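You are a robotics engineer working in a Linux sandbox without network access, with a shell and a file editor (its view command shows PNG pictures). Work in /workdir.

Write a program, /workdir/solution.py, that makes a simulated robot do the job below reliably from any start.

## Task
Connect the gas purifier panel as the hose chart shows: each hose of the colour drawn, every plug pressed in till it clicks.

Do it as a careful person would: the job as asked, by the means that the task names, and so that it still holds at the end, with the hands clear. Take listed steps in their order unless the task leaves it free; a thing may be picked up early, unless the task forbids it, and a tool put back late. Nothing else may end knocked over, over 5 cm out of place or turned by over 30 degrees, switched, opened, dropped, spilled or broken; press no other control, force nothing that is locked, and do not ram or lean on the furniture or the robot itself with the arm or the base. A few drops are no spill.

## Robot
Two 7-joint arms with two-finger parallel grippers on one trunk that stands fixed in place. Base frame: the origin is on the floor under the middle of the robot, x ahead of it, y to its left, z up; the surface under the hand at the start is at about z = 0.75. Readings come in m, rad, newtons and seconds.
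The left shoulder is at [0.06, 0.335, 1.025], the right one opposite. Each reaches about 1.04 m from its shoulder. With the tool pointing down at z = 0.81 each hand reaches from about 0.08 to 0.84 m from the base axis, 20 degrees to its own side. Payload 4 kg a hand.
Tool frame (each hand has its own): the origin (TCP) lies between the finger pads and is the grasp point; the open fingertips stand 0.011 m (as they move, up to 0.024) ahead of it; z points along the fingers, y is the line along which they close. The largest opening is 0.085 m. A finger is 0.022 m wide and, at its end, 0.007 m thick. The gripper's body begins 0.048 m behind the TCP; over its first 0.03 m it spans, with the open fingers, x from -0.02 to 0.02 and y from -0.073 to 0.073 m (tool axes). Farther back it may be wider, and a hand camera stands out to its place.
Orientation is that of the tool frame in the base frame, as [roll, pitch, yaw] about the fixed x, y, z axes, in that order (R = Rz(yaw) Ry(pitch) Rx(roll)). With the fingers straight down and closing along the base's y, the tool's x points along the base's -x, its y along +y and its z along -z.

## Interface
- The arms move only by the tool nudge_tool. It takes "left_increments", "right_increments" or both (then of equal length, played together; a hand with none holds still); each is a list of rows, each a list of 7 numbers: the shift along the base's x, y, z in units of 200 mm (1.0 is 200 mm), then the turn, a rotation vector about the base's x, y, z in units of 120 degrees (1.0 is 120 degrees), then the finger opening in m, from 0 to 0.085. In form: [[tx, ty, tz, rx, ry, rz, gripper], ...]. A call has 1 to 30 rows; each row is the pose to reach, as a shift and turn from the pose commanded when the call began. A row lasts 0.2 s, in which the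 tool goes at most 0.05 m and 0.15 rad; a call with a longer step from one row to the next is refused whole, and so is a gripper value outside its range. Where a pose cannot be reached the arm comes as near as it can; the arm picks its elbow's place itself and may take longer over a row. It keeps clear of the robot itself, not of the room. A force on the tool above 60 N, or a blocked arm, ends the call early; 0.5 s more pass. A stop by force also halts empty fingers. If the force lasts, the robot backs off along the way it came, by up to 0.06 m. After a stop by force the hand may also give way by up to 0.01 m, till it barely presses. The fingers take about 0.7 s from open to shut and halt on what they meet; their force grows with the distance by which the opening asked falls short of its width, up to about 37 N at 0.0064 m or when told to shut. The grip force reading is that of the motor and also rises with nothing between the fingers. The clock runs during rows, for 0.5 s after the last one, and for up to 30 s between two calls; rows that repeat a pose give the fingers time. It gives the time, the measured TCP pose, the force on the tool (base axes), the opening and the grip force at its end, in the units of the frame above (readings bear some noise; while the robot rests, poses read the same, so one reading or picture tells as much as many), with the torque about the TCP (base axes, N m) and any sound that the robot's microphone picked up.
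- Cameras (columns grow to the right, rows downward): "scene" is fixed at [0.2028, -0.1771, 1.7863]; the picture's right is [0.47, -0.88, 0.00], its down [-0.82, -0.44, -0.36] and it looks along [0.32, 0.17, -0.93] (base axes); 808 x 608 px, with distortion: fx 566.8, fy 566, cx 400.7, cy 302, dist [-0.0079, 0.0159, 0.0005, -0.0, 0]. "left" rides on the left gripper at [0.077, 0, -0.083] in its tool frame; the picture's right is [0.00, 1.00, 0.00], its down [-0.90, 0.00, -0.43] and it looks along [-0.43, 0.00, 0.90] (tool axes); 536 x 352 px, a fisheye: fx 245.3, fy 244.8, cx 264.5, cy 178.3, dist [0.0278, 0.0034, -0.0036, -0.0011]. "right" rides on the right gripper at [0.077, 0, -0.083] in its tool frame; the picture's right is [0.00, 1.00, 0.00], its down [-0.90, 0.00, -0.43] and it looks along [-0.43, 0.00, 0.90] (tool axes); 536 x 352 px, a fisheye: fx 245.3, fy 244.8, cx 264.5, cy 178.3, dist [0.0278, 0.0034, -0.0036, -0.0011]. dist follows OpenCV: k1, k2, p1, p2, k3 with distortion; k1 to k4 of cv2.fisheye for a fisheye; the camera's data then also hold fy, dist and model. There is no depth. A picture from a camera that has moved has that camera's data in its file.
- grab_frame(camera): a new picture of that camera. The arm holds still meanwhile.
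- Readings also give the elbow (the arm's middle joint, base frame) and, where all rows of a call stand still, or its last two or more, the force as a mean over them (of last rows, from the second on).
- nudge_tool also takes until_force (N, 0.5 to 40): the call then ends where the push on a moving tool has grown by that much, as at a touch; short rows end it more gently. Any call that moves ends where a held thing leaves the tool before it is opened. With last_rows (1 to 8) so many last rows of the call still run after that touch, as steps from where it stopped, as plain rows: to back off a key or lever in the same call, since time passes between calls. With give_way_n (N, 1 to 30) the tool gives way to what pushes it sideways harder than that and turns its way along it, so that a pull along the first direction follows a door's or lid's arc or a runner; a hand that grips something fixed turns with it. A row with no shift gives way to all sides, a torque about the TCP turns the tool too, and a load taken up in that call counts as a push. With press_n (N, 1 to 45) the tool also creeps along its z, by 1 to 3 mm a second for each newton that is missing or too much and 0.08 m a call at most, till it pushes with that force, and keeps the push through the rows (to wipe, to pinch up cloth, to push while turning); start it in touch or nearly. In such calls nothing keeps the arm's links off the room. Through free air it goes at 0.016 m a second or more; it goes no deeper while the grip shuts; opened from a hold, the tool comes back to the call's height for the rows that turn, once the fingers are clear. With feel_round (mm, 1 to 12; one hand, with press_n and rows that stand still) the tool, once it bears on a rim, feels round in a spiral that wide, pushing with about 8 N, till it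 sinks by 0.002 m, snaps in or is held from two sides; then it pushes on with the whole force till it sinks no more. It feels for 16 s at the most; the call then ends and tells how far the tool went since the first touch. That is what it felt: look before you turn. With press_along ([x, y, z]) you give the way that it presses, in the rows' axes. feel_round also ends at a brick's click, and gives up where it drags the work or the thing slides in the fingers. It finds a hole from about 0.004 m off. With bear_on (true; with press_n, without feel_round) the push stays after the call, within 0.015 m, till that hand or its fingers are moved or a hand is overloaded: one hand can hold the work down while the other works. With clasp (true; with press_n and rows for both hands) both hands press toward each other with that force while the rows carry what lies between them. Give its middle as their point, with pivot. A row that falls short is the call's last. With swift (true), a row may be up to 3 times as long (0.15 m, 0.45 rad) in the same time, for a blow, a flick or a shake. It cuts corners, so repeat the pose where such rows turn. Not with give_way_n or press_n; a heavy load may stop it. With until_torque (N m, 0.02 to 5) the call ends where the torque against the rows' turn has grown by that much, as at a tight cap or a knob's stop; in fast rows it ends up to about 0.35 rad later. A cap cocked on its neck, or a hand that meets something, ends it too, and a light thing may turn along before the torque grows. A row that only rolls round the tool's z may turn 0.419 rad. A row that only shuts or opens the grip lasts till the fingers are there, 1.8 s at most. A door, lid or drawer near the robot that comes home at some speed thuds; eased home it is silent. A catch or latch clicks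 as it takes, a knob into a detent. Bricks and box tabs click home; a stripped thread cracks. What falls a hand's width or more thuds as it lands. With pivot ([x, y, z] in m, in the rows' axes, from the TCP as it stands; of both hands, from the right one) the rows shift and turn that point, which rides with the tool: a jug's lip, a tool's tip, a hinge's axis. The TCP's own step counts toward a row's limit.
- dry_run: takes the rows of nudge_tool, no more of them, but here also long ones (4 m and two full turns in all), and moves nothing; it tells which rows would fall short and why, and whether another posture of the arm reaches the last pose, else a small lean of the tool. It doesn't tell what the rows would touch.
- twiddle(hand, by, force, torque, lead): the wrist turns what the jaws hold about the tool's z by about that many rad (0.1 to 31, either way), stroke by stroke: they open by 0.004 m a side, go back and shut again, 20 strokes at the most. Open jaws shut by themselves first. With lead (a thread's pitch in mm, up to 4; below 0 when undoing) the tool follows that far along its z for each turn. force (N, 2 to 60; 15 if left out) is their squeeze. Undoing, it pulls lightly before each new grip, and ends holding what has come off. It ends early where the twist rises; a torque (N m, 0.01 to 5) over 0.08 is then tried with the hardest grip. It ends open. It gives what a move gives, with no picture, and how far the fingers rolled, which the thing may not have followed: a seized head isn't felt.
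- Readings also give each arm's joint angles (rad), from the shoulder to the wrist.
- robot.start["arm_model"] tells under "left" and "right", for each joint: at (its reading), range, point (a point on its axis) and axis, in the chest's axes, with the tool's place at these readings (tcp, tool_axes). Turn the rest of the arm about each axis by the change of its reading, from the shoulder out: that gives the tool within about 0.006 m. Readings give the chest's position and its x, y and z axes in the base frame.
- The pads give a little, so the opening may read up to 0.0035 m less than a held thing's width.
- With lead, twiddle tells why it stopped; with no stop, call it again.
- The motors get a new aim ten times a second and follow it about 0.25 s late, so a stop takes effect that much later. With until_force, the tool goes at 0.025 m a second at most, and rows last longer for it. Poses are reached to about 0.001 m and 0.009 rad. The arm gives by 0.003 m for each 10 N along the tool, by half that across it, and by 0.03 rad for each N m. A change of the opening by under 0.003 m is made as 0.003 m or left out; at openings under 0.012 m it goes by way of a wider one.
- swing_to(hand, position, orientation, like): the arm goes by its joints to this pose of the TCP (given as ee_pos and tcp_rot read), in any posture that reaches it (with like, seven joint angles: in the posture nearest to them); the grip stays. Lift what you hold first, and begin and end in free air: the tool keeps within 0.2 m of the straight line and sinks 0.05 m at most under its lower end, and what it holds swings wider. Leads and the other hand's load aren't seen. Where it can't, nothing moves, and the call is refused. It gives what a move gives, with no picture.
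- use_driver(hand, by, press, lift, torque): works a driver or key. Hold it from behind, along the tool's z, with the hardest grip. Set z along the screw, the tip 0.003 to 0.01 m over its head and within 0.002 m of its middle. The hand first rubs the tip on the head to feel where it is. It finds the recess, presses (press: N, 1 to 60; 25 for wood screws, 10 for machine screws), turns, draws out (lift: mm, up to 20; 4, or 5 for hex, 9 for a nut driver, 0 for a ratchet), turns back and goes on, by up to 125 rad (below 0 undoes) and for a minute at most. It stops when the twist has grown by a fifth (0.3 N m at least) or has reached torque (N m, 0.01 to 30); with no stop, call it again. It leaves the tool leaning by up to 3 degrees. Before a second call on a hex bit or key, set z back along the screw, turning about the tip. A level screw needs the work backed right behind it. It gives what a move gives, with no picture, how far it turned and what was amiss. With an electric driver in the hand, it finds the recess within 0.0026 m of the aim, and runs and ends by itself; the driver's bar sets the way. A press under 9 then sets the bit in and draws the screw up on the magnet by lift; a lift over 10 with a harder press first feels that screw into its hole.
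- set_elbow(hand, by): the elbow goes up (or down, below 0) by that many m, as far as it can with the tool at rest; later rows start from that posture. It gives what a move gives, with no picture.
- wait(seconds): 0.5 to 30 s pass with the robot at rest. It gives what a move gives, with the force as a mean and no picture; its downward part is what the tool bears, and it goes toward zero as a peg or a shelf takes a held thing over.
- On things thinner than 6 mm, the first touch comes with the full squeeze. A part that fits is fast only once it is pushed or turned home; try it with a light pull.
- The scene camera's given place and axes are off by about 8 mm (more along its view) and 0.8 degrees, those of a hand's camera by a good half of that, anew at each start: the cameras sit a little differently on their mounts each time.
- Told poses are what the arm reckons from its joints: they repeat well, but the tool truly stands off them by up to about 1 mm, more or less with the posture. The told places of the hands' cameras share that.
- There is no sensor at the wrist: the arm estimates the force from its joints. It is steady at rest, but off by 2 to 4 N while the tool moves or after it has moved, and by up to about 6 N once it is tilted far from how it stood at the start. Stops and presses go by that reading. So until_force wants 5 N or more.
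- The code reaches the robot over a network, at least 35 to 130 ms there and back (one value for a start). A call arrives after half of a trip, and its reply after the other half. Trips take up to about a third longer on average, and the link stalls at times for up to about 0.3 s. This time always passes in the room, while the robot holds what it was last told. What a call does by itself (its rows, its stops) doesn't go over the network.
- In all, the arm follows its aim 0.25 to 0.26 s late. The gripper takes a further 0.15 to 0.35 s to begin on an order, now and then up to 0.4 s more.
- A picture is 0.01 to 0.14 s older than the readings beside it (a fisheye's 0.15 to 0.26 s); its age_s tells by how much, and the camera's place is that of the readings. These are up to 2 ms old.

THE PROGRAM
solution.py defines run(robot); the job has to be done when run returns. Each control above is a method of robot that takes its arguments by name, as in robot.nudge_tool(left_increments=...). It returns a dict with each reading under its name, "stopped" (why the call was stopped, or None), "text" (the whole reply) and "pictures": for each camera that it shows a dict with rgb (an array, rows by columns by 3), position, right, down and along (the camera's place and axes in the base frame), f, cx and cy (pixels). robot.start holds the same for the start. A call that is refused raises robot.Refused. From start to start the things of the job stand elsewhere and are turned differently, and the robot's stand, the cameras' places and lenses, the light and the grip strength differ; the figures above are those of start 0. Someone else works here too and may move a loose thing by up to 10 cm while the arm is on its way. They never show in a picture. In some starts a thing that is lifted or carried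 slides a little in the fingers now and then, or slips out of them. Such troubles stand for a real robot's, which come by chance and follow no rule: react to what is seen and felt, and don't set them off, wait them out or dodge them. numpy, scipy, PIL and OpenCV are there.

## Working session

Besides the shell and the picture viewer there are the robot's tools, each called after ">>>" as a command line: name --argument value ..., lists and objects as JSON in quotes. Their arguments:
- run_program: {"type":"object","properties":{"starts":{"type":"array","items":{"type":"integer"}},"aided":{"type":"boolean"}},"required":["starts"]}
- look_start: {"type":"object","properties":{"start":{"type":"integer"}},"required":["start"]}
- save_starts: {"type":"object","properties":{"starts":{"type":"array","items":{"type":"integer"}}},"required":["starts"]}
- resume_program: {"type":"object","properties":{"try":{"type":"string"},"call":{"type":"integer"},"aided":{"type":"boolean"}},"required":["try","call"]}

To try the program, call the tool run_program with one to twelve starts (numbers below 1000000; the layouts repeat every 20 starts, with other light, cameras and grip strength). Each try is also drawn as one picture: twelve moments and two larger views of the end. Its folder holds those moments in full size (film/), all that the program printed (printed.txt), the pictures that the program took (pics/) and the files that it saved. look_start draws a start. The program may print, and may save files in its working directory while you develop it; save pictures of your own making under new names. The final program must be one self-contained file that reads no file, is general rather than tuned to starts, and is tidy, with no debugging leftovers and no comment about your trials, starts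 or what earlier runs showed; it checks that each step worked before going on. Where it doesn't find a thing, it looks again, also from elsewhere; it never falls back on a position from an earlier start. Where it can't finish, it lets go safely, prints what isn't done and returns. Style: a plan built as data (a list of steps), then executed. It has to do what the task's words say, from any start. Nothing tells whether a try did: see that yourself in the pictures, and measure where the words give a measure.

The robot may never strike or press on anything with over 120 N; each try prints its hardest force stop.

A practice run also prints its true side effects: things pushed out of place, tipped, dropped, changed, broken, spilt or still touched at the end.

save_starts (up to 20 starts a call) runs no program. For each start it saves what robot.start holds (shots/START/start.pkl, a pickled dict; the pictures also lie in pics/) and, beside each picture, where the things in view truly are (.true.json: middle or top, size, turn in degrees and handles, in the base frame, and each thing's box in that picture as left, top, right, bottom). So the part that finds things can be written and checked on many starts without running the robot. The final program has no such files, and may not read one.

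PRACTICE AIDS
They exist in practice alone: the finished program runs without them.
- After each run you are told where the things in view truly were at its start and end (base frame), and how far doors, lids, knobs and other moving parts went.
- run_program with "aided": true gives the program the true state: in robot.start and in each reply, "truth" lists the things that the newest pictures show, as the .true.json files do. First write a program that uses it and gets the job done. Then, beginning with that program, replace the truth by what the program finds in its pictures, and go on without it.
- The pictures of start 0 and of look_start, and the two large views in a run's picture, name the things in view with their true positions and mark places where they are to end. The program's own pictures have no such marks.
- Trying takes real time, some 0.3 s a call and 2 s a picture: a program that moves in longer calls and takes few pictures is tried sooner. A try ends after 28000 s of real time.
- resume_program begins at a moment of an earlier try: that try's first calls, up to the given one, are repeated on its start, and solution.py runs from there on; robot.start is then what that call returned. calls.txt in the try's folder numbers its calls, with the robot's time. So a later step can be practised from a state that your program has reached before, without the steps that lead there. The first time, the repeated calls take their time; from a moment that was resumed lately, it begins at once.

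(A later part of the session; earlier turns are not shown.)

```bash
cd /workdir; cat src/a_base.py
```

```text
"""Connect the gas purifier panel as its hose chart shows.

The plugs lie flat but have to go in upright. So one hand lifts a hose by one plug, the other hand catches the
hanging plug from above, and the first hand lets go and catches its own plug the same way. Then both hands carry
the hose to the panel and press one plug after the other in till it clicks. All is measured with the hand cameras.
"""
import copy
from collections import namedtuple

import cv2
import numpy as np
from scipy.optimize import least_squares
from scipy.spatial.transform import Rotation

HANDS = ("left", "right")
SIDE = {"left": 1, "right": -1}
OTHER = {"left": "right", "right": "left"}
UP = np.array([0.0, 0.0, 1.0])

# The panel: its sockets as (forward, left) from its middle, in m.
TABLE_Z = 0.75
PANEL_HEIGHT = 0.04
PANEL_HALF = np.array([0.109, 0.178])
SOCKETS = {
    "HELIUM": (0.066, 0.150), "HYDROGEN": (0.0, 0.150), "AIR": (-0.066, 0.150),
    "OXYGEN IN": (0.078, 0.078), "MOISTURE IN": (0.026, 0.078),
    "DUST IN": (-0.026, 0.078), "CARBON IN": (-0.078, 0.078),
    "OXYGEN OUT": (0.078, -0.078), "MOISTURE OUT": (0.026, -0.078),
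    "DUST OUT": (-0.026, -0.078), "CARBON OUT": (-0.078, -0.078),
    "CARRIER": (0.066, -0.150), "FUEL": (0.0, -0.150), "FLAME": (-0.066, -0.150),
}
LAYOUT = np.array(list(SOCKETS.values()))

# A plug: a coloured cylinder with a metal pin in front and the hose behind. Its place is that cylinder's middle.
PLUG_RADIUS = 0.0075
PLUG_HALF = 0.013
PLUG_TIP = 0.025
HOSE_LENGTH = 0.26
HOSE_RADIUS = 0.002
# Each colour's least and greatest hue, and its saturation.
COLOURS = {"brown": (0.21, 0.56, 0.31), "red": (-0.2, 0.21, 0.6), "blue": (0.15, 0.62, 0.38)}


class Trouble(Exception):
    """A step did not work."""


# ---------------------------------------------------------------- geometry

def unit(v):
    v = np.asarray(v, float)
    return v / np.linalg.norm(v)


def turn(vector):
    return cv2.Rodrigues(np.asarray(vector, float))[0]


def turn_between(start, end):
    return Rotation.from_matrix(end @ start.T).as_rotvec()


def wrap(angle):
    return (angle + np.pi) % (2 * np.pi) - np.pi


def heading(degrees):
    return np.array([np.cos(np.radians(degrees)), np.sin(np.radians(degrees)), 0.0])


def bearing(vector):
    return np.degrees(np.arctan2(vector[1], vector[0]))


def slant(vector):
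    """Degrees off straight down."""
    return np.degrees(np.arccos(-unit(vector)[2]))


def lean(azimuth, tilt, axis=-UP):
    """Tool axes with the fingers `tilt` degrees off `axis`, the wrist and the camera toward `azimuth`."""
    out = heading(azimuth)
    out = unit(out - axis * (out @ axis))
    sin, cos = np.sin(np.radians(tilt)), np.cos(np.radians(tilt))
    x, z = out * cos + axis * sin, axis * cos - out * sin
    return np.column_stack([x, np.cross(z, x), z])


def on_panel(panel, places):
    """Base coordinates of places on the top of a panel given as (x, y, z, yaw)."""
    places = np.asarray(places, float)
    flat = np.concatenate([places, np.zeros(places.shape[:-1] + (1,))], -1)
    return flat @ turn(UP * panel[3]).T + panel[:3]


def panel_place(panel, points):
    return ((np.asarray(points) - panel[:3]) @ turn(UP * panel[3]))[..., :2]


def panel_gap(panel, points):
    """How far points lie outside the panel's outline."""
    return np.linalg.norm(np.maximum(abs(panel_place(panel, points)) - PANEL_HALF, 0), axis=-1)


# ---------------------------------------------------------------- the robot

class Arm:
    """One arm's kinematics, used to choose postures that keep its joints off their limits."""

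    CRAMPED = 0.3       # m from wrist to shoulder, under which the elbow nears its limit

    def __init__(self, hand, start):
        model, chest = start["arm_model"][hand], np.array(start["chest position"])
        self.side = SIDE[hand]
        self.at, self.range = np.array(model["at"]), np.array(model["range"])
        self.points = np.array(model["point"]) + chest
        self.axes = np.array([unit(axis) for axis in model["axis"]])
        self.tcp, self.tool = np.array(model["tcp"]) + chest, np.array(model["tool_axes"]).T
        self.shoulder, elbow, wrist = self.points[[1, 3, 5]]
        self.upper, self.fore = np.linalg.norm(elbow - self.shoulder), np.linalg.norm(wrist - elbow)
        self.hand = np.linalg.norm(self.tcp - wrist)

    def forward(self, joints):
        rot, shift, points, axes = np.eye(3), np.zeros(3), [], []
        for point, axis, angle in zip(self.points, self.axes, joints - self.at):
            points.append(rot @ point + shift)
            axes.append(rot @ axis)
            step = turn(axes[-1] * angle)
            rot, shift = step @ rot, step @ (shift - points[-1]) + points[-1]
        return rot @ self.tcp + shift, rot @ self.tool, np.array(points), np.array(axes)

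    def stretch(self, position, rot):
        """How far the wrist lies from the shoulder."""
        return np.linalg.norm(position - self.hand * rot[:, 2] - self.shoulder)

    def reaches(self, position, rot):
        return self.stretch(position, rot) < self.upper + self.fore - 0.02

    def elbow(self, position, rot, swivel):
        """Where the elbow lies when it is turned `swivel` degrees outward, and the way it goes on from there."""
        line = position - self.hand * rot[:, 2] - self.shoulder
        length, line = np.linalg.norm(line), unit(line)
        along = (self.upper ** 2 - self.fore ** 2 + length ** 2) / (2 * length)
        bend = turn(-line * self.side * np.radians(swivel)) @ unit(UP - line * line[2])
        return self.shoulder + line * along + bend * np.sqrt(max(self.upper ** 2 - along ** 2, 0)), np.cross(line, bend)

    def solve(self, position, rot, swivel):
        """Joint angles with the elbow `swivel` degrees outward and the wrist bent backward."""
        elbow, round_line = self.elbow(position, rot, swivel)
        joints = np.array([0, 1.1, -1.2, 1.6, 1.4, 0.9, 2.0])
        for _ in range(100):
            at, tool, points, axes = self.forward(joints)
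            error = np.r_[position - at, 0.3 * turn_between(tool, rot), round_line @ (elbow - points[3])]
            if np.linalg.norm(error) < 3e-4:
                if wrap(joints[5]) > 0:
                    joints[4:] = joints[4] + np.pi, -joints[5], joints[6] + np.pi
                return wrap(joints)
            swing = np.r_[np.cross(axes[:3], points[3] - points[:3]) @ round_line, np.zeros(4)]
            jacobian = np.vstack([np.cross(axes, at - points).T, 0.3 * axes.T, swing])
            change = jacobian.T @ np.linalg.solve(jacobian @ jacobian.T + 1e-5 * np.eye(7), error)
            joints += change * min(1, 0.4 / np.abs(change).max())
        return None

    def posture(self, position, rot):
        for swivel in (60, 45, 75, 30):
            joints = self.solve(position, rot, swivel)
            if joints is not None and np.all((joints > self.range[:, 0] + 0.1) & (joints < self.range[:, 1] - 0.1)):
                return joints
        return None


class Rig:
    """Moves the hands to poses given in the base frame, and takes their pictures."""

    ROW_TURN = 0.14
    MOST_ROWS = 30

    def __init__(self, robot):
        self.robot, self.reading = robot, robot.start
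        self.arms = {hand: Arm(hand, robot.start) for hand in HANDS}
        self.opening = {hand: min(self.width(hand), 0.085) for hand in HANDS}
        self.mount = {hand: np.zeros(6) for hand in HANDS}
        self.white = {hand: np.ones(3) for hand in HANDS}

    def pose(self, hand):
        rot = Rotation.from_euler("xyz", self.reading[hand + "_tcp_rot"]).as_matrix()
        return np.array(self.reading[hand + "_ee_pos"], float), rot

    def is_at(self, hand, position, rot):
        at, tool = self.pose(hand)
        return np.linalg.norm(at - position) < 0.005 and np.linalg.norm(turn_between(tool, rot)) < 0.04

    def width(self, hand):
        return self.reading[hand + "_width"]

    def heard(self, sound):
        return sound in str(self.reading.get("heard"))

    def path(self, legs, step):
        """Rows of poses along legs, each leg {hand: (position, rot, opening)} with None for what stays."""
        now = {hand: (*self.pose(hand), self.opening[hand]) for leg in legs for hand in leg}
        rows = []
        for leg in legs:
            goal = {hand: tuple(old if new is None else new for old, new in zip(now[hand], leg.get(hand, [None] * 3)))
                    for hand in now}
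            shift = {hand: goal[hand][0] - now[hand][0] for hand in now}
            spin = {hand: turn_between(now[hand][1], goal[hand][1]) for hand in now}
            count = 1 + int(max(max(np.linalg.norm(shift[hand]) / step, np.linalg.norm(spin[hand]) / self.ROW_TURN)
                                for hand in now))
            rows += [{hand: (now[hand][0] + shift[hand] * k / count, turn(spin[hand] * k / count) @ now[hand][1],
                             goal[hand][2]) for hand in now} for k in range(1, count + 1)]
            now = goal
        return rows

    def play(self, rows, **options):
        """Run rows of poses in one call. True if the hands reached the last one."""
        increments = {}
        for hand in rows[0]:
            at, tool = self.pose(hand)
            increments[hand + "_increments"] = [
                [*((position - at) / 0.2), *(turn_between(tool, rot) / np.radians(120)), opening]
                for position, rot, opening in (row[hand] for row in rows)]
            self.opening[hand] = rows[-1][hand][2]
        self.reading = self.robot.nudge_tool(**increments, **options)
        return not self.reading["stopped"] and all(self.is_at(hand, *goal[:2]) for hand, goal in rows[-1].items())

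    def move(self, *legs, step=0.04, rest=0, **options):
        """Go along legs, and once more toward where an arm fell short. True if the hands arrived."""
        for hand, (position, rot, _) in legs[0].items():
            if position is not None and rot is not None:
                self.roll_toward(hand, position, rot)
        rows = self.path(legs, step)
        rows += [rows[-1]] * rest
        for first in range(0, len(rows), self.MOST_ROWS):
            part = rows[first:first + self.MOST_ROWS]
            if self.play(part, **options):
                continue
            if self.reading["stopped"]:
                return False
            for hand in part[-1]:
                self.ease(hand)
            if not self.play((self.path(part[-1:], step) + part[-1:])[:self.MOST_ROWS], **options):
                return False
        return True

    def roll_toward(self, hand, position, rot):
        """Roll a hand halfway first where it has to turn so far that the short way round runs into the wrist's limit."""
        joints, tool = self.reading[hand + "_joint angles"], self.pose(hand)[1]
        if joints[5] < 0 and np.linalg.norm(turn_between(tool, rot)) > 0.8:
            wanted = self.arms[hand].solve(position, rot, 60)
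            if wanted is not None and abs(wanted[6] - joints[6]) > 2.3:
                note("roll", hand, round(joints[6], 1), round(wanted[6], 1))
                self.play(self.path([{hand: (None, tool @ turn(UP * (wanted[6] - joints[6]) / 2), None)}], 1))

    def ease(self, hand):
        """Lower an elbow that has crept up: the wrist then comes straight, and the hand follows badly."""
        drop = self.reading[hand + "_elbow"][2] - self.arms[hand].elbow(*self.pose(hand), 75)[0][2]
        if drop > 0.04 and self.reading[hand + "_joint angles"][5] > -0.65:
            self.reading = self.robot.set_elbow(hand=hand, by=-drop)

    def twisted(self, hand):
        """Whether the arm has left its working posture, with the wrist flipped or the elbow inward."""
        joints, wanted = self.reading[hand + "_joint angles"], self.arms[hand].posture(*self.pose(hand))
        return wanted is None or joints[1] < 0.1 or np.abs(wanted - joints).max() > 1.6

    def grip(self, hand, opening):
        self.opening[hand] = opening
        self.reading = self.robot.nudge_tool(**{hand + "_increments": [[0, 0, 0, 0, 0, 0, opening]]})

    def press(self, hand, force, spin=np.zeros(3), **options):
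        """Press straight down with shut fingers, turning the hand by `spin` meanwhile."""
        rows = [[0, 0, 0, *(spin * share / np.radians(120)), 0] for share in (0.25, 0.5, 0.75, 1, 1)]
        self.reading = self.robot.nudge_tool(**{hand + "_increments": rows}, press_n=force, press_along=[0, 0, -1],
                                             **options)

    def swing(self, hand, position, rot):
        """Go to a pose by the joints, into a posture that leaves room to work. True if it was reached."""
        joints = self.arms[hand].posture(position, rot)
        if joints is None:
            return False
        try:
            self.reading = self.robot.swing_to(hand=hand, position=list(position), like=list(joints),
                                               orientation=list(Rotation.from_matrix(rot).as_euler("xyz")))
        except self.robot.Refused:
            return False
        return self.is_at(hand, position, rot)

    def wait(self, seconds):
        self.reading = self.robot.wait(seconds=seconds)

    def look(self, hand):
        picture = self.robot.grab_frame(camera=hand)["pictures"][hand]
        return View(picture, hand, self.white[hand]).mounted(self.mount[hand])
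```

```bash
cd /workdir; cat src/d_job.py
```

```text
# ---------------------------------------------------------------- the job

class Job:
    GRIP_AT = np.array([0.002, 0.0, 0.02])      # where a caught plug's middle lies in the tool frame
    CATCH_HEIGHT = 0.985                        # well above the arches of hoses that are plugged in
    PRESS = 26                                  # N
    YIELD = 1.5                                 # degrees that the hand tips over under that force
    TROUBLES = 10                               # how many are put up with before a hose is laid down again
    FUMBLES = 3                                 # how often the fingers may miss before a hose is taken by its cord
    ASKEW = Plug(GRIP_AT, heading(0), None)     # a plug that lies across the fingers, unfit for plugging in
    # Ways to catch a plug, tried in turn, since a bent hose may be in the hand's way: how the hose is turned first
    # (0 not, 1 the short way, 2 the long way), and the angle between the plug and the fingers that catch it.
    CATCHES = [(0, 35), (0, 42), (1, 37), (2, 37)]
    # Poses for looking with both hands: ahead of the robot, aside of the panel, height, azimuth and tilt.
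    TABLE_LOOKS = [(0.45, 0.22, 0.99, 180, 0), (0.68, 0.24, 0.98, 180, 0), (0.55, 0.36, 0.98, 180, 0),
                   (0.38, 0.11, 0.99, 180, 0), (0.60, 0.11, 0.99, 180, 0)]

    def __init__(self, robot):
        self.rig = Rig(robot)
        self.panel = self.station = None
        self.lying = {colour: [] for colour in COLOURS}
        self.held = dict.fromkeys(HANDS)
        self.seated = {}
        self.fumbled = self.missed = 0
        self.laid_at = np.zeros(2)

    def socket(self, name):
        return on_panel(self.panel, SOCKETS[name])

    # ---- moving about

    def holds(self, hand):
        return 0.010 < self.rig.width(hand) < 0.0185

    def holding(self):
        """The hands that still hold a plug."""
        for hand in HANDS:
            if not self.holds(hand):
                self.held[hand] = None
        return [hand for hand in HANDS if self.held[hand] is not None]

    def angle(self, hand):
        """Degrees from a hand's fingers toward its camera's side to where the held plug points."""
        return np.degrees(np.arctan2(self.held[hand].axis[0], self.held[hand].axis[2]))

    def askew(self, hand):
        return self.angle(hand) > 55

    def go(self, *legs, **options):
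        """Move the hands. It is a trouble if they lose a plug on the way or do not arrive."""
        before = self.holding()
        arrived = self.rig.move(*legs, **options)
        if self.holding() != before:
            raise Trouble("a plug slipped out of the fingers")
        if not arrived:
            raise Trouble(f"a hand did not get to its place ({self.rig.reading['stopped'] or 'out of reach'})")

    def rest_pose(self, hand):
        return np.array([0.44, self.panel[1] + SIDE[hand] * 0.22, 1.02]), lean(SIDE[hand] * 150, 20), 0.05

    def rise(self, tethered):
        """Take the hands up from whatever they are near, but no higher than a hose that is plugged in allows."""
        holding, leg = self.holding(), {}
        for hand in HANDS:
            position, rot = self.rig.pose(hand)
            height = 0.98 if holding != [hand] else 0.89 if tethered else 1.14
            if position[2] < height - 0.01:
                leg[hand] = (position + 0.02 * rot[:, 0] * [1, 1, 0] + (height - position[2]) * UP, None, None)
        if leg:
            self.rig.move(leg, step=0.025)

    def untwist(self):
        for hand in HANDS:
            if not self.holds(hand) and self.rig.twisted(hand):
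                note("untwist", hand, self.rig.reading[hand + "_joint angles"])
                self.rig.move({hand: self.rest_pose(hand)})
                if self.rig.twisted(hand):
                    self.rig.swing(hand, *self.rest_pose(hand)[:2])

    # ---- looking round

    def look_from(self, ahead, aside, height, azimuth, tilt):
        self.go({hand: (np.array([ahead, self.panel[1] + side * aside, height]), lean(side * azimuth, tilt), 0.085)
                 for hand, side in SIDE.items()}, rest=2)
        return [self.rig.look(hand) for hand in HANDS]

    def take_posture(self):
        """Bring the wrists round so that the hand cameras ride on the robot's side and look ahead."""
        for hand, side in SIDE.items():
            places = np.array([(0.44, 0.27, 1.03), (0.50, 0.33, 1.08), (0.40, 0.36, 1.10)]) * [1, side, 1]
            if not any(self.rig.swing(hand, place, lean(180, 0)) for place in places):
                raise Trouble(f"the {hand} arm does not get into its working posture")

    def survey(self):
        """Find the panel, calibrate the cameras on its sockets and find the hoses."""
        rig = self.rig
        for closer in (0.0, 0.03, -0.03):
            self.panel = np.zeros(4)
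            views = self.look_from(0.48 + closer, 0.13 - closer / 2, 0.99 - closer, 180, 0)
            self.panel, fit = find_panel(views, {})
            note("panel", self.panel, fit)
            if fit < 0.3:
                continue
            views += self.look_from(*self.TABLE_LOOKS[0]) + self.look_from(*self.TABLE_LOOKS[1])
            views += self.look_from(self.panel[0], 0.12, 0.93, 105, 30)
            views += self.look_from(self.panel[0] + 0.01, 0.12, 0.90, 175, 28)
            found = calibrate(views, self.panel)
            if found is not None:
                break
        else:
            raise Trouble("the panel is not to be seen")
        self.panel, rig.mount = found
        views = [view.mounted(rig.mount[view.hand]) for view in views]
        for hand in HANDS:
            rig.white[hand] = white_of([view for view in views if view.hand == hand], self.panel)
        for view in views:
            view.rgb = view.rgb / rig.white[view.hand]
        for colour in COLOURS:
            self.lying[colour] = self.choices(views[:6], colour)
            note("choices", colour, [plug.place.round(3).tolist() for plug in self.lying[colour]])
        self.station = np.array([0.43, 0.5 * self.panel[1], self.CATCH_HEIGHT])

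    def follow_panel(self, views):
        """Find the panel anew, since it stands loose. True if it has been shifted."""
        rough, fit = find_panel(views, self.seated)
        free = self.open_ends(SOCKETS)
        found = refine_panel(views, rough, free, self.panel[3]) if fit > 0.2 else None
        note("follow", rough, fit, found, self.panel)
        if found is None or all(np.linalg.norm(on_panel(found, SOCKETS[name]) - self.socket(name)) < 0.003
                                for name in free):
            return False
        self.panel = found
        return True

    def finger_room(self, plug):
        """The place along a plug on the table where the fingers get down beside the panel, or None."""
        fingers = np.array([along * plug.axis + across * np.cross(UP, plug.axis)
                            for along in (-0.013, 0, 0.013) for across in (-0.027, -0.012, 0.012, 0.027)])
        places = [plug.place + shift * plug.axis for shift in (0, 0.005, -0.005, 0.01, -0.01, 0.016, -0.016)]
        return next((place for place in places if panel_gap(self.panel, place + fingers).min() > 0.002), None)

    def loose_plugs(self, view, colour, radius):
        """The plugs of a colour that lie on the table or the panel in a view, each with how awkward it is to take."""
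        found = []
        for level in (0.0, PANEL_HEIGHT):
            for plug in lying_plugs(view, colour, TABLE_Z + level + PLUG_RADIUS, radius):
                (ahead, aside), gap = panel_place(self.panel, plug.place), panel_gap(self.panel, plug.place)
                sight = unit(plug.place - view.position)
                seated = [self.socket(name) + PLUG_HALF * UP - plug.place for name in self.seated]
                if any(np.linalg.norm(np.cross(sight, way)) < 0.014 for way in seated):
                    continue
                if gap > 0.005 if level else self.finger_room(plug) is None:
                    continue
                by_panel = 0.8 + (abs(aside) < 0.08) if level else 15 * max(0.0, 0.055 - gap)
                by_chart = 2 * max(0.0, 0.29 - abs(aside)) if ahead > 0.09 else 0.0
                found.append((crowding(view, plug) + by_panel + by_chart - plug.place[0], plug))
        return found

    def choices(self, views, colour):
        """The loose plugs of a colour that two views agree on, the one to take first in front."""
        found = [(np.linalg.norm(plug.place - view.position), cost, plug)
                 for view in views for cost, plug in self.loose_plugs(view, colour, 0.24)
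                 if any(confirms(other, colour, plug) for other in views if other is not view)]
        chosen = []
        for _, cost, plug in sorted(found, key=lambda item: item[0]):
            if all(np.linalg.norm(plug.place - other.place) > 0.012 for _, other in chosen):
                chosen.append((cost + (np.linalg.norm(plug.place[:2] - self.laid_at) < 0.05), plug))
        return [plug for _, plug in sorted(chosen, key=lambda item: item[0])]

    def search(self, colour):
        """Look over the table again, from one place after another, till a plug of the colour shows that can be had."""
        views = self.look_from(*self.TABLE_LOOKS[0])
        self.follow_panel(views)
        for pose in self.TABLE_LOOKS[1:]:
            views += self.look_from(*pose)
            if self.fumbled < self.FUMBLES:
                self.lying[colour] = self.choices(views, colour)
            if self.lying[colour]:
                return
        self.fumbled = 0
        cord = lying_cord(views, colour, self.panel)
        note("cord", cord)
        if cord is not None:
            self.rearrange(cord)
        raise Trouble(f"no {colour} plug lies free")

    def inspect(self):
        """Look at the panel: a socket that shows as free is not connected, whatever was heard."""
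        self.untwist()
        views = self.look_from(self.panel[0] - 0.04, 0.13, 0.98, 180, 0)
        for name, colour in list(self.seated.items()):
            socket = self.socket(name)
            if any(find_socket(view, socket, 0.002) is not None
                   and view.sample(view.tint(colour), socket[None])[0] < 0.3 for view in views):
                print(f"the plug has come out of {name}")
                del self.seated[name]

    # ---- taking a hose off the table

    def pick_pose(self, hand, plug, above, opening=None):
        """The pose that takes a lying plug, with the camera on the side that the plug points to."""
        for tilt in range(0, 31, 3):
            rot = lean(bearing(plug.axis), tilt if plug.axis[0] < 0.3 else -tilt)
            position = plug.place - 0.018 * rot[:, 2]
            position[2] = plug.place[2] - 0.005 - 0.023 * rot[2, 2] + 0.011 * abs(rot[2, 0])
            if self.rig.arms[hand].reaches(position + 0.08 * UP, rot):
                break
        return position + above * UP, rot, opening

    def taker(self, plug):
        """The hand for a lying plug, and the plug as it is to be taken: the wrong way round only if no wrist rolls far
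        enough, since a hose that leaves the fingers on the camera's side gets kinked."""
        aside = plug.place[1] - self.station[1]
        hands = HANDS if aside > 0 else HANDS[::-1]
        for hand in hands if abs(aside) < 0.12 else hands[:1]:
            joints = self.rig.arms[hand].solve(*self.pick_pose(hand, plug, 0.05)[:2], 60)
            if plug.axis[0] < -0.6 or joints is not None and abs(joints[6]) < 2.7:
                return hand, plug
        return hands[0], plug._replace(axis=-plug.axis)

    def hover(self, plug):
        """Bring a hand over something that lies, and the other one out of the way. Gives what `taker` gives."""
        hand, plug = self.taker(plug)
        self.rise(False)
        self.go({hand: self.pick_pose(hand, plug, 0.2, 0.05), OTHER[hand]: self.rest_pose(OTHER[hand])},
                {hand: self.pick_pose(hand, plug, 0.09)}, rest=2)
        return hand, plug

    def pinch(self, hand, plug):
        """Come down gently round something that lies, and shut the fingers."""
        rig = self.rig
        self.go({hand: self.pick_pose(hand, plug, 0.06, 0.023)}, {hand: self.pick_pose(hand, plug, 0.045)}, step=0.02)
        rig.move({hand: self.pick_pose(hand, plug, 0)}, step=0.005, until_force=12)
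        if rig.pose(hand)[0][2] > self.pick_pose(hand, plug, 0.008)[0][2]:
            raise Trouble("something is in the way of the fingers")
        rig.grip(hand, 0)

    def fetch(self, colour):
        """Take a hose of the colour by one plug, and lift it till it hangs free."""
        if not self.lying[colour]:
            self.search(colour)
        hand, seen = self.hover(self.lying[colour].pop(0))
        self.fumbled += 1
        near = [(cost + 5 * apart, plug) for cost, plug in self.loose_plugs(self.rig.look(hand), colour, 0.12)
                for apart in [np.linalg.norm(plug.place - seen.place)]
                if apart < (0.035 if plug.match[0] > 0.9 else 0.012)]
        if not near:
            self.lying[colour] = []
            raise Trouble(f"the {colour} plug is no longer where it was")
        plug = min(near, key=lambda item: item[0])[1]
        note("lying", plug, None, round(bearing(plug.axis)), round(bearing(seen.axis)))
        if plug.axis @ seen.axis < 0.8:
            hand, plug = self.hover(plug)
        place = self.finger_room(plug)
        self.pinch(hand, plug if place is None else plug._replace(place=place))
        if not self.holds(hand):
            self.rig.grip(hand, 0.03)
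            raise Trouble(f"the fingers missed the {colour} plug")
        self.held[hand] = self.ASKEW
        self.lying[colour] = [other for other in self.lying[colour] if np.linalg.norm(other.place - plug.place) > 0.055]
        self.fumbled = self.missed = 0
        self.lift(hand, plug)

    def rearrange(self, cord):
        """Take a hose by its cord and lay it out afresh."""
        hand, cord = self.hover(cord._replace(place=cord.place + 0.004 * UP))
        self.pinch(hand, cord)
        note("pinched", self.rig.width(hand))
        self.lift(hand, cord)
        self.lay_out([hand])

    def lift(self, hand, plug):
        """Lift a plug till its hose hangs free. A hose that may run under the panel is drawn out first."""
        position = self.rig.pose(hand)[0]
        way = plug.axis * -np.sign(plug.axis[0])
        if panel_gap(self.panel, plug.place - 0.09 * way) < 0.01 < panel_gap(self.panel, plug.place):
            position += way * np.clip(position[0] - 0.29, 0, 0.08)
        top = np.array([np.clip(position[0] + 0.02, 0.42, 0.72), position[1], 1.15])
        front = np.array([self.station[0], position[1], self.station[2] + 0.245])
        self.go({hand: (position + 0.03 * UP, None, None)}, {hand: (position + 0.2 * UP, None, None)}, step=0.035)
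        self.go({hand: (top, lean(SIDE[hand] * 165, 28), None)}, {hand: (front, lean(SIDE[hand] * 130, 25), None)},
< truncated lines 283-388 >
...  rolls = sorted(wrap(np.radians(side * np.array([190, -10]) - bearing(plug.axis))), key=abs)
            roll = np.clip(rolls[max(turning - 1, 0)], -1.7, 1.7)
            views, plug = self.watch(colour, hand, roll, plug.place - self.rig.pose(OTHER[hand])[0])
        if slant(plug.axis) > hooked:
            self.unhook(colour, hand, views, plug, roll)
            return
        note("hanging", plug)
        if not self.within_grasp(hand, plug, tilt):
            raise Trouble(f"the {colour} plug hangs aslant")
        self.seize(colour, hand, views, plug, lambda plug, back: self.catch_pose(hand, plug, tilt, back))
        self.missed = 0
        self.go({hand: (self.station + [0, side * 0.04, 0.04], lean(side * 105, 35), None),
                 OTHER[hand]: (self.station + [0, -side * 0.12, 0.17], lean(-side * 115, 28), None)})

    def unhook(self, colour, hand, views, plug, roll):
        """Turn a hooked hose till its pin points to the hand, take the plug, draw the hose straight and let it hang."""
        for most in (0.45, 0.55, 0.7, 0.7):
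            note("hanging0", plug, None, round(bearing(plug.axis)), round(roll, 1))
            off = wrap(np.radians(SIDE[hand] * 120 - bearing(plug.axis)))
            if abs(off) < most:
                self.seize(colour, hand, views, plug, self.hook_pose)
                self.straighten()
                self.let_hang(hand)
                return
            droop = turn(-UP * roll) @ (plug.place - self.rig.pose(OTHER[hand])[0])
            roll = np.clip(wrap(roll + off), -2.7, 2.7)
            views, plug = self.watch(colour, hand, roll, droop)
        raise Trouble(f"the {colour} plug hangs aslant")

    def straighten(self):
        """Draw the hose just taut, in line with both plugs: it keeps the bends that it has been given."""
        slope = sum(SIDE[hand] * 0.3 for hand in HANDS if self.askew(hand))
        middle, way = self.station + 0.07 * UP, np.array([0, np.cos(slope), np.sin(slope)])
        rots = {hand: lean(side * 90, np.clip(self.angle(hand) - 90 - side * np.degrees(slope), 0, 55))
                for hand, side in SIDE.items()}
        slack, taut = ({hand: (middle + side * half * way - rots[hand] @ self.GRIP_AT, rots[hand], None)
                        for hand, side in SIDE.items()} for half in (0.11, 0.16))
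        self.go(slack, step=0.025)
        self.rig.move(taut, step=0.0008, until_force=5)
        note("taut", *[self.rig.reading[h + "_contact_force"] for h in HANDS], np.linalg.norm(self.rig.pose("left")[0] + rots["left"] @ self.GRIP_AT - self.rig.pose("right")[0] - rots["right"] @ self.GRIP_AT))
        self.go(slack)

    def seize(self, colour, hand, views, plug, pose):
        """Bring the open fingers round a hanging plug and shut them; `pose` is the hand's, so far back from a plug."""
        self.go({hand: self.watch_pose(hand, 0.13)}, {hand: pose(plug, 0.12)})
        self.rig.ease(hand)
        try:
            self.go({hand: pose(plug, 0.045)}, rest=2)
            closer = refit_plug(views + [self.rig.look(hand)], colour, plug)
            note("hanging2", closer)
            if closer.match[-1] < 0.6 or closer.match.mean() < 0.65 or closer.axis @ plug.axis < 0:
                raise Trouble(f"the {colour} plug does not hang as it seemed to")
            plug = closer
            self.go({hand: pose(plug, 0)}, step=0.02, rest=2)
            self.close_on(colour, hand, plug)
        except Trouble:
            self.rig.move({hand: pose(plug, 0.12)})
            raise

    def close_on(self, colour, hand, plug):
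        """Shut the fingers on a hanging plug if both cameras show it between them."""
        rig = self.rig
        position, rot = rig.pose(hand)
        between = fit_plug([rig.look(hand), rig.look(OTHER[hand])], colour, plug.place, plug.axis,
                           [0.005] * 3 + [0.02] * 3)
        note("between", between, None, 1000 * rot.T @ (between.place - plug.place))
        if between.match[0] < 0.6 or np.linalg.norm(between.place - plug.place) > 0.004:
            raise Trouble(f"the {colour} plug gave way to the hand")
        rig.grip(hand, 0)
        aside = np.cross(plug.axis, np.cross(between.place - plug.place, plug.axis))
        place = rot.T @ (plug.place + 0.7 * aside - position)
        self.held[hand] = held = Plug(place * [1, 0, 1], unit(rot.T @ plug.axis * [1, 0, 1]), None)
        note("held", held, hand)
        if not self.holds(hand) or not (self.askew(hand) or abs(self.slide(colour, hand, held)) < 0.003):
            self.held[hand] = None
            rig.grip(hand, 0.05)
            raise Trouble(f"the fingers did not close well on the {colour} plug")

    def slide(self, colour, hand, held):
        """How far the plug in the fingers sits out of its place, toward its pin; infinite if it is turned."""
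        view, (position, rot) = self.rig.look(hand), self.rig.pose(hand)
        place, axis = position + rot @ held.place, rot @ held.axis
        sight = unit(place - view.position)
        across = unit(axis - sight * (axis @ sight))
        plug = fit_plug([view], colour, place, axis, [0.005, 0.001, 0.006, 0.02, 0.02, 0.02],
                        np.column_stack([sight, np.cross(across, sight), across]))
        slide = (plug.place - place) @ across / (axis @ across)
        note("slide", held, hand, f"slide {1000 * slide:.1f} far {1000 * (plug.place - place) @ sight:.1f}"
             f" match {plug.match[0]:.2f}")
        return slide if plug.match[0] > 0.5 else np.inf

    def let_hang(self, hand):
        """Let go of a plug, so that it hangs from the other hand."""
        side = SIDE[hand]
        low = self.station + [0, side * 0.09, 0.06]
        rot = lean(side * 105, np.clip(self.angle(hand) - 60, 30, 55))
        self.rig.move({OTHER[hand]: self.hang_pose(OTHER[hand]), hand: (low, rot, None)}, until_force=12)
        if len(self.holding()) < 2:
            raise Trouble("a plug slipped out of the fingers")
        self.rig.grip(hand, 0.05)
        self.go({hand: (low + [-0.01, side * 0.07, 0.02], None, None)})

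    # ---- plugging in

    def plug_pose(self, hand, socket, above, plug=None):
        """The pose that sets the held plug upright, its tip so far above a socket, the camera over free room."""
        plug, arm = plug or self.held[hand], self.rig.arms[hand]
        ahead, aside = SOCKETS[socket] * np.array([1, SIDE[hand]])
        azimuths = (180,) if aside < 0 else (140, 180, 120) if aside < 0.1 else (140, 105) if ahead > 0 else (105,)
        tilt = np.degrees(np.arctan2(plug.axis[0], plug.axis[2])) - self.YIELD
        rot = max((lean(SIDE[hand] * azimuth + np.degrees(self.panel[3]), tilt) for azimuth in azimuths),
                  key=lambda rot: min(arm.stretch(self.socket(socket) + 0.03 * UP, rot), arm.CRAMPED))
        return self.socket(socket) + above * UP - rot @ (plug.place + PLUG_TIP * plug.axis), rot, None

    def beside(self, hand, socket, above):
        """For a hand that holds the other end: out of the way of the work at a socket, with the hose slack."""
        if self.held[hand] is None:
            return {}
        return {hand: (self.socket(socket) + [0, SIDE[hand] * 0.16, above], lean(SIDE[hand] * 110, 35), None)}

    def approach(self, hand, socket):
        """Bring the held plug over a socket, and see that the socket is still there."""
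        other = OTHER[hand]
        for _ in range(3):
            self.go({hand: self.plug_pose(hand, socket, 0.07 if self.held[other] is None else 0.11),
                     **self.beside(other, socket, 0.17)}, rest=2)
            self.rig.ease(hand)
            view = self.rig.look(hand)
            if find_socket(view, self.socket(socket), 0.003) is not None:
                return
            if not self.follow_panel([view, self.rig.look(other)]):
                return

    def plug_in(self, colour, hand, socket):
        """Press the held plug into a socket till it clicks, and let go of it."""
        for spiral in (7, 11):
            self.approach(hand, socket)
            self.go({hand: self.plug_pose(hand, socket, 0.014), **self.beside(OTHER[hand], socket, 0.09)},
                    step=0.03, rest=2)
            held = self.held[hand]
            slide = self.slide(colour, hand, held)
            if not -0.004 < slide < 0.007:
                self.held[hand] = self.ASKEW
                raise Trouble(f"the {colour} plug has shifted in the fingers")
            if abs(slide) > 0.002:
                self.held[hand] = held._replace(place=held.place + slide * held.axis)
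            self.go({hand: self.plug_pose(hand, socket, 0.002)})
            if self.press_home(hand, socket, spiral):
                self.seated[socket] = colour
                self.press_after(hand, socket)
                self.let_go(hand, socket)
                return
            self.go({hand: self.plug_pose(hand, socket, 0.035)}, step=0.015)
        self.held[hand] = self.ASKEW
        raise Trouble(f"the plug did not click into {socket}")

    def depth(self, hand, socket):
        """How far the hand has sunk since the pin's tip was level with the socket."""
        return self.plug_pose(hand, socket, 0)[0][2] - self.rig.pose(hand)[0][2]

    def press_home(self, hand, socket, spiral):
        """Feel for the socket and press; rock a plug that sticks halfway. True if it clicked."""
        rig = self.rig
        rig.press(hand, self.PRESS, feel_round=spiral)
        for degrees in (5, 4, -13, -5):
            position, rot = rig.pose(hand)
            note("pressed", round(1000 * self.depth(hand, socket), 1), rig.reading.get("heard"))
            if rig.heard("snap") or not 0.004 < self.depth(hand, socket) < 0.016 or not self.holds(hand):
                break
            rig.press(hand, self.PRESS, rot[:, 1] * np.radians(degrees), pivot=list(self.socket(socket) - position))
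        return rig.heard("snap")

    def press_after(self, hand, socket):
        """Press once more, since a plug clicks before it is quite home. Fingers that have slid down grip anew first."""
        slid = self.depth(hand, socket) - (PLUG_TIP - PLUG_HALF)
        if slid > 0.0015:
            self.rig.grip(hand, 0.022)
            self.rig.move({hand: (self.rig.pose(hand)[0] + (slid + 0.002) * UP, None, None)})
            self.rig.grip(hand, 0)
        self.rig.press(hand, self.PRESS)
        note("pressed-after", round(1000 * slid, 1), round(1000 * self.depth(hand, socket), 1))

    def let_go(self, hand, socket):
        """Open the fingers and back away, so that the hose slips out between them."""
        self.rig.grip(hand, 0.028)
        self.held[hand] = None
        position, rot = self.rig.pose(hand)
        position += rot[:, 1] * (rot[:, 1] @ (self.socket(socket) - position))
        out = unit(rot[:, 0] * [1, 1, 0])
        self.go({hand: (position + 0.025 * out + 0.012 * UP, None, None)},
                {hand: (position + 0.06 * out + 0.07 * UP, None, None)}, step=0.02)
        self.go({hand: (position + [-0.08, SIDE[hand] * 0.10, 0.16], None, None)})

    def unplug(self, hand, socket):
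        """Pull a plug out again, so that the hose can be taken up afresh."""
        tilt = np.radians(35)
        plug = Plug(self.GRIP_AT, np.array([np.sin(tilt), 0, np.cos(tilt)]), None)
        position, rot, _ = self.plug_pose(hand, socket, PLUG_HALF - PLUG_TIP, plug)
        out = unit(rot[:, 0] * [1, 1, 0])
        self.go({hand: (position + 0.07 * out + 0.15 * UP, rot, 0.025), **self.beside(OTHER[hand], socket, 0.09)})
        self.rig.ease(hand)
        self.go({hand: (position + 0.06 * out + 0.07 * UP, rot, None)},
                {hand: (position + 0.025 * out + 0.012 * UP, rot, None)}, step=0.02)
        self.go({hand: (position, rot, None)}, step=0.005, until_force=15)
        self.rig.grip(hand, 0)
        if not self.holds(hand):
            self.rig.grip(hand, 0.025)
            raise Trouble(f"the fingers missed the plug in {socket}")
        self.held[hand] = plug
        del self.seated[socket]
        self.rig.move({hand: (position + 0.05 * UP, None, None)}, step=0.01)
        self.rise(False)

    # ---- one hose

    def advance(self, colour, ends):
        """Do next what the state of the hands and the hose calls for."""
        self.untwist()
        holding = self.holding()
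        askew = [hand for hand in holding if self.askew(hand)]
        seated = [hand for hand in HANDS if ends[hand] in self.seated]
        if seated and holding and not askew:
            self.plug_in(colour, holding[0], ends[holding[0]])
        elif seated:
            self.unplug(seated[0], ends[seated[0]])
        elif not holding:
            self.fetch(colour)
        elif len(holding) == 1:
            self.catch(colour, OTHER[holding[0]])
        elif askew:
            self.let_hang(askew[0])
        else:
            first = min(HANDS, key=lambda hand: abs(SOCKETS[ends[hand]][1]))
            self.plug_in(colour, first, ends[first])

    def connect(self, colour, *sockets):
        """Join two sockets by a hose of the colour, unless they are joined."""
        ends = dict(zip(HANDS, sorted(sockets, key=lambda name: -SOCKETS[name][1])))
        troubles = 0
        while self.open_ends(sockets) and troubles < self.TROUBLES:
            checkpoint(self)
            try:
                self.advance(colour, ends)
            except (Trouble, self.rig.robot.Refused) as trouble:
                print(f"{sockets[0]} to {sockets[1]}: {trouble}")
                troubles += 1
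                self.rise(len(self.open_ends(sockets)) == 1)
        self.put_down(len(self.open_ends(sockets)) == 1)

    def open_ends(self, sockets):
        return [name for name in sockets if name not in self.seated]

    def park(self):
        self.go({hand: self.rest_pose(hand) for hand in HANDS})


# The hose chart, from the far sockets to the near ones, so that the hands never reach over hoses that are plugged in.
CHART = [
    ("brown", "OXYGEN OUT", "CARRIER"),
    ("brown", "OXYGEN IN", "MOISTURE OUT"),
    ("brown", "HELIUM", "MOISTURE IN"),
    ("blue", "AIR", "DUST IN"),
    ("blue", "DUST OUT", "FLAME"),
    ("red", "CARBON OUT", "FUEL"),
    ("red", "HYDROGEN", "CARBON IN"),
]
# A step to connect does nothing where the hose is in already, so the repeats only make up for what is left open.
PLAN = [
    (Job.take_posture,),
    (Job.survey,),
    *[(Job.connect, *hose) for hose in CHART for _ in range(2)],
    (Job.inspect,),
    *[(Job.connect, *hose) for hose in CHART],
    (Job.inspect,),
    (Job.park,),
]


def run(robot):
    job = Job(robot)
    for step, *arguments in PLAN:
        try:
            step(job, *arguments)
        except (Trouble, robot.Refused) as trouble:
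            print(f"{step.__name__}: {trouble}")
            if job.station is None:
                break
    for colour, *sockets in CHART:
        if job.open_ends(sockets):
            print(f"not done: the {colour} hose from {sockets[0]} to {sockets[1]}")
```

```bash
cd /workdir; sed -n 280,392p src/d_job.py
```

```text
        front = np.array([self.station[0], position[1], self.station[2] + 0.245])
        self.go({hand: (position + 0.03 * UP, None, None)}, {hand: (position + 0.2 * UP, None, None)}, step=0.035)
        self.go({hand: (top, lean(SIDE[hand] * 165, 28), None)}, {hand: (front, lean(SIDE[hand] * 130, 25), None)},
                step=0.035)

    def lay_out(self, hands):
        """Lay a hose down along the free strip of table in front of the panel, to be taken by its other end next."""
        free = np.array([max(0.31, self.panel[0] - 0.21), self.station[1], 0.79])
        aside, above = (0.09, 0.19) if len(hands) == 2 else (-0.06, 0.36)
        self.rig.move({hand: (free + [0, SIDE[hand] * aside, above], lean(SIDE[hand] * 90, 20), None)
                       for hand in hands})
        self.lower({hand: free + [0, SIDE[hand] * 0.1, 0] for hand in hands})
        self.laid_at = free[:2] + [0, SIDE[hands[0]] * 0.1]

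    def lower(self, places):
        """Lower what the hands hold, let go of it and rise."""
        self.rig.move({hand: (place, None, None) for hand, place in places.items()}, step=0.02, until_force=15)
        for hand in places:
            self.rig.grip(hand, 0.05)
        self.rise(False)

    def put_down(self, tethered):
        holding = self.holding()
        if holding and tethered:
            self.lower({hand: np.r_[self.rig.pose(hand)[0][:2], 0.85] for hand in holding})
        elif holding:
            self.lay_out(holding)

    # ---- getting both plugs upright into the hands

    def hang_pose(self, hand, roll=0.0, droop=None):
        """Where to hold a hose, turned by `roll`, so that its free plug hangs at the station, `droop` from the hand."""
        if droop is None:
            aside, below = (0.074, 0.245) if self.askew(hand) else (0.051, 0.215)
            droop = -aside * heading(SIDE[hand] * 110) - below * UP
        return self.station - turn(UP * roll) @ droop, lean(SIDE[hand] * 115, 28) @ turn(-UP * roll), None

    def watch_pose(self, hand, aside, above=0.05):
        return self.station + [0.13, SIDE[hand] * aside, above], lean(SIDE[hand] * 88, 40), 0.05

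    def catch_pose(self, hand, plug, tilt, back):
        for azimuth in (100, 90, 80, 70, 60):
            rot = lean(SIDE[hand] * azimuth, tilt, plug.axis)
            position = plug.place - rot @ self.GRIP_AT
            out = unit(rot[:, 0] - plug.axis * (rot[:, 0] @ plug.axis))
            out[2] = max(out[2], -0.1)
            if self.rig.arms[hand].stretch(position + 0.12 * out, rot) > Arm.CRAMPED:
                break
        return position + back * out, rot, None

    def hook_pose(self, plug, back):
        """For a plug on a hooked hose: the hand comes from the pin's side and takes it across the fingers."""
        rot = lean(bearing(plug.axis), np.clip(90 - slant(plug.axis), 28, 45))
        return plug.place - rot @ self.GRIP_AT + back * heading(bearing(plug.axis)), rot, None

    def still_view(self, colour, hand):
        """Wait till the hose has stopped swinging. Gives the hand's view of it."""
        self.rig.wait(4)
        view = self.rig.look(hand)
        for _ in range(5):
            self.rig.wait(0.7)
            before, view = view, self.rig.look(hand)
            note("still", np.sum(abs(cv2.GaussianBlur(view.tint(colour) - before.tint(colour), (0, 0), 1)) > 0.4))
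            if not has_moved(before, view, colour):
                break
            self.rig.wait(2)
            view = self.rig.look(hand)
        return view

    def watch(self, colour, hand, roll=0.0, droop=None):
        """Let the hose come to rest in the other hand. Gives two views and the plug that hangs in them."""
        rig, holder = self.rig, OTHER[hand]
        usual, rot, _ = self.hang_pose(holder, roll, droop)
        position = usual
        for attempt in range(1, 5):
            self.go({holder: (position, rot, None), hand: self.watch_pose(hand, 0.14)},
                    {hand: self.watch_pose(hand, 0.035)})
            views = [self.still_view(colour, hand), rig.look(holder)]
            plug = hanging_plug(views, colour, position)
            if plug is None or plug.match.min() < 0.65:
                self.go({hand: self.watch_pose(hand, 0.14, 0.09)}, rest=2)
                views[1] = rig.look(hand)
                plug = hanging_plug(views, colour, position)
            if plug is None:
                # The hose may lie over this hand, or hang out of sight toward the robot.
                rig.move({hand: self.watch_pose(hand, 0.3, 0.02)}, until_force=10)
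                position = usual + attempt * np.array([0.02, 0, 0.01])
            elif np.linalg.norm(plug.place - self.station) > 0.045:
                position = position + self.station - plug.place
            else:
                return views, plug
        self.put_down(False)
        raise Trouble(f"no {colour} plug is to be seen hanging")

    def within_grasp(self, hand, plug, tilt):
        """Whether the hand, to catch a plug, would lean neither into the other hand nor too low."""
        return 0.3 < -SIDE[hand] * self.catch_pose(hand, plug, tilt, 0)[1][1, 2] < 0.93

    def catch(self, colour, hand):
        """Take the plug that hangs from the other hand, so that its pin points out of the fingers."""
        side = SIDE[hand]
        turning, tilt = self.CATCHES[(self.missed + FORCE_WAY) % len(self.CATCHES)]
        self.missed += 1
        hooked, roll = max(50 - 5 * self.missed, 15), 0.0
        views, plug = self.watch(colour, hand)
        if slant(plug.axis) < hooked and (turning or not self.within_grasp(hand, plug, tilt)):
            note("hanging0", plug)
            # A plug that hangs aslant is turned to lean across the hand's way, not along it.
            rolls = sorted(wrap(np.radians(side * np.array([190, -10]) - bearing(plug.axis))), key=abs)
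            roll = np.clip(rolls[max(turning - 1, 0)], -1.7, 1.7)
            views, plug = self.watch(colour, hand, roll, plug.place - self.rig.pose(OTHER[hand])[0])
        if slant(plug.axis) > hooked:
            self.unhook(colour, hand, views, plug, roll)
```

```bash
cd /workdir; cat ev.py tc.sh pv.py; cat src/dev.py src/rec.py; cat mk.sh; cat fin.py
```

```text
"""compact event list: ev.py RUN from_call to_call"""
import re,sys
run,a,b=sys.argv[1],int(sys.argv[2]),int(sys.argv[3]); n=0; pics=[]; out=[]
for l in open(f'runs/{run}/trace.txt'):
    l=re.sub(r"'[^']*stops so far[^']*',? ?",'',l)
    m=re.match(r' +\[(\d+) (\w+)',l)
    if m:
        n=int(m[1])
        if not a<=n<=b: continue
        if m[2]=='grab_frame': pics.append(f'{n}{l.split()[-2][0]}')
        elif re.search(r'out of reach|stopped in row \d+ \(\w+ hand\): the (force|arm)|thud|slip|left the',l):
            w=re.search(r"\['(.*)",l); w=w[1] if w else l; w=re.sub(r'hand out of reach, approached as far as the arm can: row \d+ |\(1 is at the shoulder\)','',w)
            out.append(f'{n}:{w[:90].strip()}')
        continue
    if not a<=n<=b: continue
    if l.startswith('===='): out.append('\n'+l.strip()[5:].replace("'",''))
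    elif l.startswith('== way'): out.append(l.strip()[3:])
    elif l.startswith('== check'): out.append('\n c'+l.split()[2]+' '+''.join(x[1] if x!='None' else '-' for x in re.findall(r"(None|'as|'al)",l)[:2] and [y if y=='None' else y[1:] for y in re.findall(r"(None|'as|'al)",l)[:2]]))
    elif '!!' in l: out.append(' '.join(pics)+' !!'+l.split(': ',1)[-1].strip()[:45]); pics=[]
    elif re.search(r'## (lying|hanging2?) ',l):
        m=re.search(r'## (\w+) (\[.*?\]) tilt (\S+)',l); tt=re.search(r'truetilt (\d+)',l)
        out.append(' '.join(pics)+f" {m[1][0]}{m[1][7:]}{m[2].replace(' ','')} t{float(m[3]):.0f}/{tt[1] if tt else '?'}"); pics=[]
    elif '## pressed' in l: out.append('p'+l.split()[2]+('*' if 'snap' in l else '')); pics=[]
    elif '## held' in l: out.append('held'); pics=[]
    elif '## untwist' in l: out.append('untwist')
print(' '.join(out)[:5000])
#!/bin/bash
./tr.sh $1 $2 $3 400 | grep -v "wait t=\|## still" | sed 's/== checkpoint \([0-9]*\) step [0-9]* \({[^}]*}\).*/c\1 \2/; s/the force on the tool changed by as much.*/FORCE/' | awk '/pic (left|right)/{printf "%s%s ", $1, substr($3,1,1); next} {print}' | cut -c1-${4:-190}
from off import *
def pic(run,i):
    lg=LG.setdefault(run,None) or loadlog('runs/'+run); LG[run]=lg
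    n,k,r=lg[i]; return r['pictures'][k['camera']]['rgb']
LG={}
if __name__=='__main__':
    ims=[]
    for a in sys.argv[2:]:
        run,idx=a.split(':')
        ims+=[np.clip(pic(run,int(i))*1.25,0,255) for i in idx.split(',')]
    tile(ims,int(sys.argv[1]))
REC=[]; STEP=[0]
def _true(place):
    T=[t for t in (REC[0].truth or []) if 'plug' in t['name']]
    if not T: return None
    t=min(T,key=lambda t:np.linalg.norm(t['centre']-place))
    return t if np.linalg.norm(t['centre']-place)<0.03 else None
def note(tag,*a):
    r3=lambda v,k=3:np.round(v,k).tolist()
    if a and isinstance(a[0],Plug):
        pl=a[0]; extra=''
        if len(a)>1 and a[1]:
            p,R=REC[1].rig.pose(a[1]); extra=f'inhand {r3(pl.place*1000,1)} {np.degrees(np.arctan2(pl.axis[0],pl.axis[2])):.1f}'; pl=Plug(p+R@pl.place,R@pl.axis,pl.match)
        t=_true(pl.place); e=''
        if t:
            y,ti=np.radians([t['yaw'],t['tilt']]); h=np.array([-np.sin(y),np.cos(y),0])
            c=[s*h*np.sin(ti)-UP*np.cos(ti) for s in(1,-1)]; ang=min(np.degrees(np.arccos(min(1,abs(x@pl.axis)))) for x in c)
            e=f"ERR {r3((pl.place+0.002*pl.axis-t['centre'])*1000,1)} ang {ang:.1f} truetilt {t['tilt']}"
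        log('  ##',tag,r3(pl.place),f'tilt {np.degrees(np.arccos(-pl.axis[2])):.1f}',None if pl.match is None else r3(pl.match,2),extra,e,*[r3(x,1) if isinstance(x,np.ndarray) else x for x in a[2:]])
    else: log('  ##',tag,*a)
def checkpoint(job):
    if REC[0].n>MAXCALLS: raise SystemExit('too many calls')
    n=REC[0].n+REC[0].base; rig=job.rig; rb=rig.robot; rig.robot=None
    pickle.dump((STEP[0],{k:(v if k!="rig" else {a:(b if a!='arms' else {h:x.__dict__ for h,x in b.items()}) for a,b in v.__dict__.items() if a!='reading'}) for k,v in _plain(job.__dict__).items()}),open(f'state_{n}.pkl','wb')); rig.robot=rb
    log('== checkpoint',n,'step',STEP[0],{h:(v if v is None else 'askew' if job.askew(h) else 'along') for h,v in job.held.items()},len(job.seated),[np.round(rig.reading[h+'_joint angles'],1).tolist() for h in HANDS])
def _plain(x):
    if isinstance(x,Plug): return ('PLUG',*x)
    if isinstance(x,dict): return {k:_plain(v) for k,v in x.items()}
    if isinstance(x,list): return [_plain(v) for v in x]
    return x
def _rich(x):
    if isinstance(x,tuple) and len(x) and isinstance(x[0],str) and x[0]=='PLUG': return Plug(*x[1:])
    if isinstance(x,str) and x.startswith('held, but'): return Job.ASKEW
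    if isinstance(x,dict): return {k:_rich(v) for k,v in x.items()}
    if isinstance(x,list): return [_rich(v) for v in x]
    return x
_print=print
def print(*a): _print(*a); log('  !!',*a)
def run(robot):
    rec=Recorder(robot); rec.base=0; first=0
    if RESUME:
        first,d=pickle.load(open(f'/workdir/runs/{RESUME[0]}/state_{RESUME[1]}.pkl','rb')); rec.base=RESUME[1]
        rec.start=dict(robot.start,arm_model=pickle.load(open('/workdir/shots/0/start.pkl','rb'))['arm_model'])
        job=Job(rec); r=d.pop('rig'); arms=r.pop('arms'); r.pop('robot'); job.rig.__dict__.update(r); job.__dict__.update(_rich(d))
        for h in HANDS: job.rig.arms[h].__dict__.update(arms[h])
    else: job=Job(rec)
    REC[:]=[rec,job]
    if EXPERIMENT: return EXPERIMENT(job)
    for i,(step,*arguments) in enumerate(PLAN):
        if i<first or (STOP and STOP<=i<len(PLAN)-1): continue
        if CYCLE and i>1: globals()['FORCE_WAY']=(i//2+int(job.panel[0]*1000))%2+2; log('== way',FORCE_WAY)
        STEP[0]=i; log('==== step',i,step.__name__,arguments)
        try: step(job,*arguments)
        except (Trouble,rec.Refused) as e: print('STEP FAILED',step.__name__,e)
    job.rig.look('left'); job.rig.look('right')
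    _print('open',job.open_ends(SOCKETS),'real',round(time.time()-rec.t0))

# ================= development harness (not part of the final program)
import pickle, time, os, traceback
LOG=[]
def log(*a):
    if not LOG: LOG.append(open('trace.txt','w',buffering=1))
    LOG[0].write(' '.join(map(str,a))+'\n')
class Recorder:
    def __init__(s,robot):
        s._r=robot; s.Refused=robot.Refused; s.start=robot.start; s.n=0; s.truth=robot.start.get('truth'); s.t0=time.time(); s.last=robot.start
        s.f=open('log.pkl','wb'); pickle.dump(('start',{},robot.start),s.f)
    def __getattr__(s,name):
        def call(**kw):
            t=time.time()
            try: r=getattr(s._r,name)(**kw)
            except s.Refused as e:
                log(f'      [refused {name}: {e}]'); raise
            s.n+=1; pickle.dump((name,kw,r),s.f); s.f.flush()
            if r.get('truth'): s.truth=r['truth']
            if 't' in r: s.last=r
            extra=[l for l in r['text'].split('\n') if not l.startswith(('t:','left_','right_','chest','left joints','right joints'))] if name!='grab_frame' else kw['camera']
            hs=[h for h in ('left','right') if h+'_increments' in kw or kw.get('hand')==h]
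            log(f"      [{s.n} {name} t={r.get('t','')} real={time.time()-s.t0:.0f}(+{time.time()-t:.1f})",*[f"{h[0]}:{np.round(r[h+'_ee_pos'],3).tolist()} w={r[h+'_width']} F={r[h+'_contact_force']}" for h in hs],extra or '',']')
            return r
        return call
#!/bin/bash
# usage: mk.sh 'RESUME=("019_start6",55); STOP=3'
cd /workdir; (cat src/[a-d]_*.py src/rec.py src/dev.py; echo 'RESUME=STOP=EXPERIMENT=None; FORCE_WAY=CYCLE=0; MAXCALLS=750'; echo "$1") > solution.py; python3 -m py_compile solution.py
"""build the clean program"""
import re,glob
s=''.join(open(f).read() for f in sorted(glob.glob('src/[a-d]_*.py')))
out=[];depth=0
for l in s.split('\n'):
    if depth or re.match(r'\s*(note|checkpoint)\(',l):
        depth+=l.count('(')-l.count(')'); continue
    out.append(l)
s='\n'.join(out).replace('(self.missed + FORCE_WAY)','self.missed')
open('solution.py','w').write(s)
print(len(out),'lines; long:',[i+1 for i,l in enumerate(out) if len(l)>120])
```

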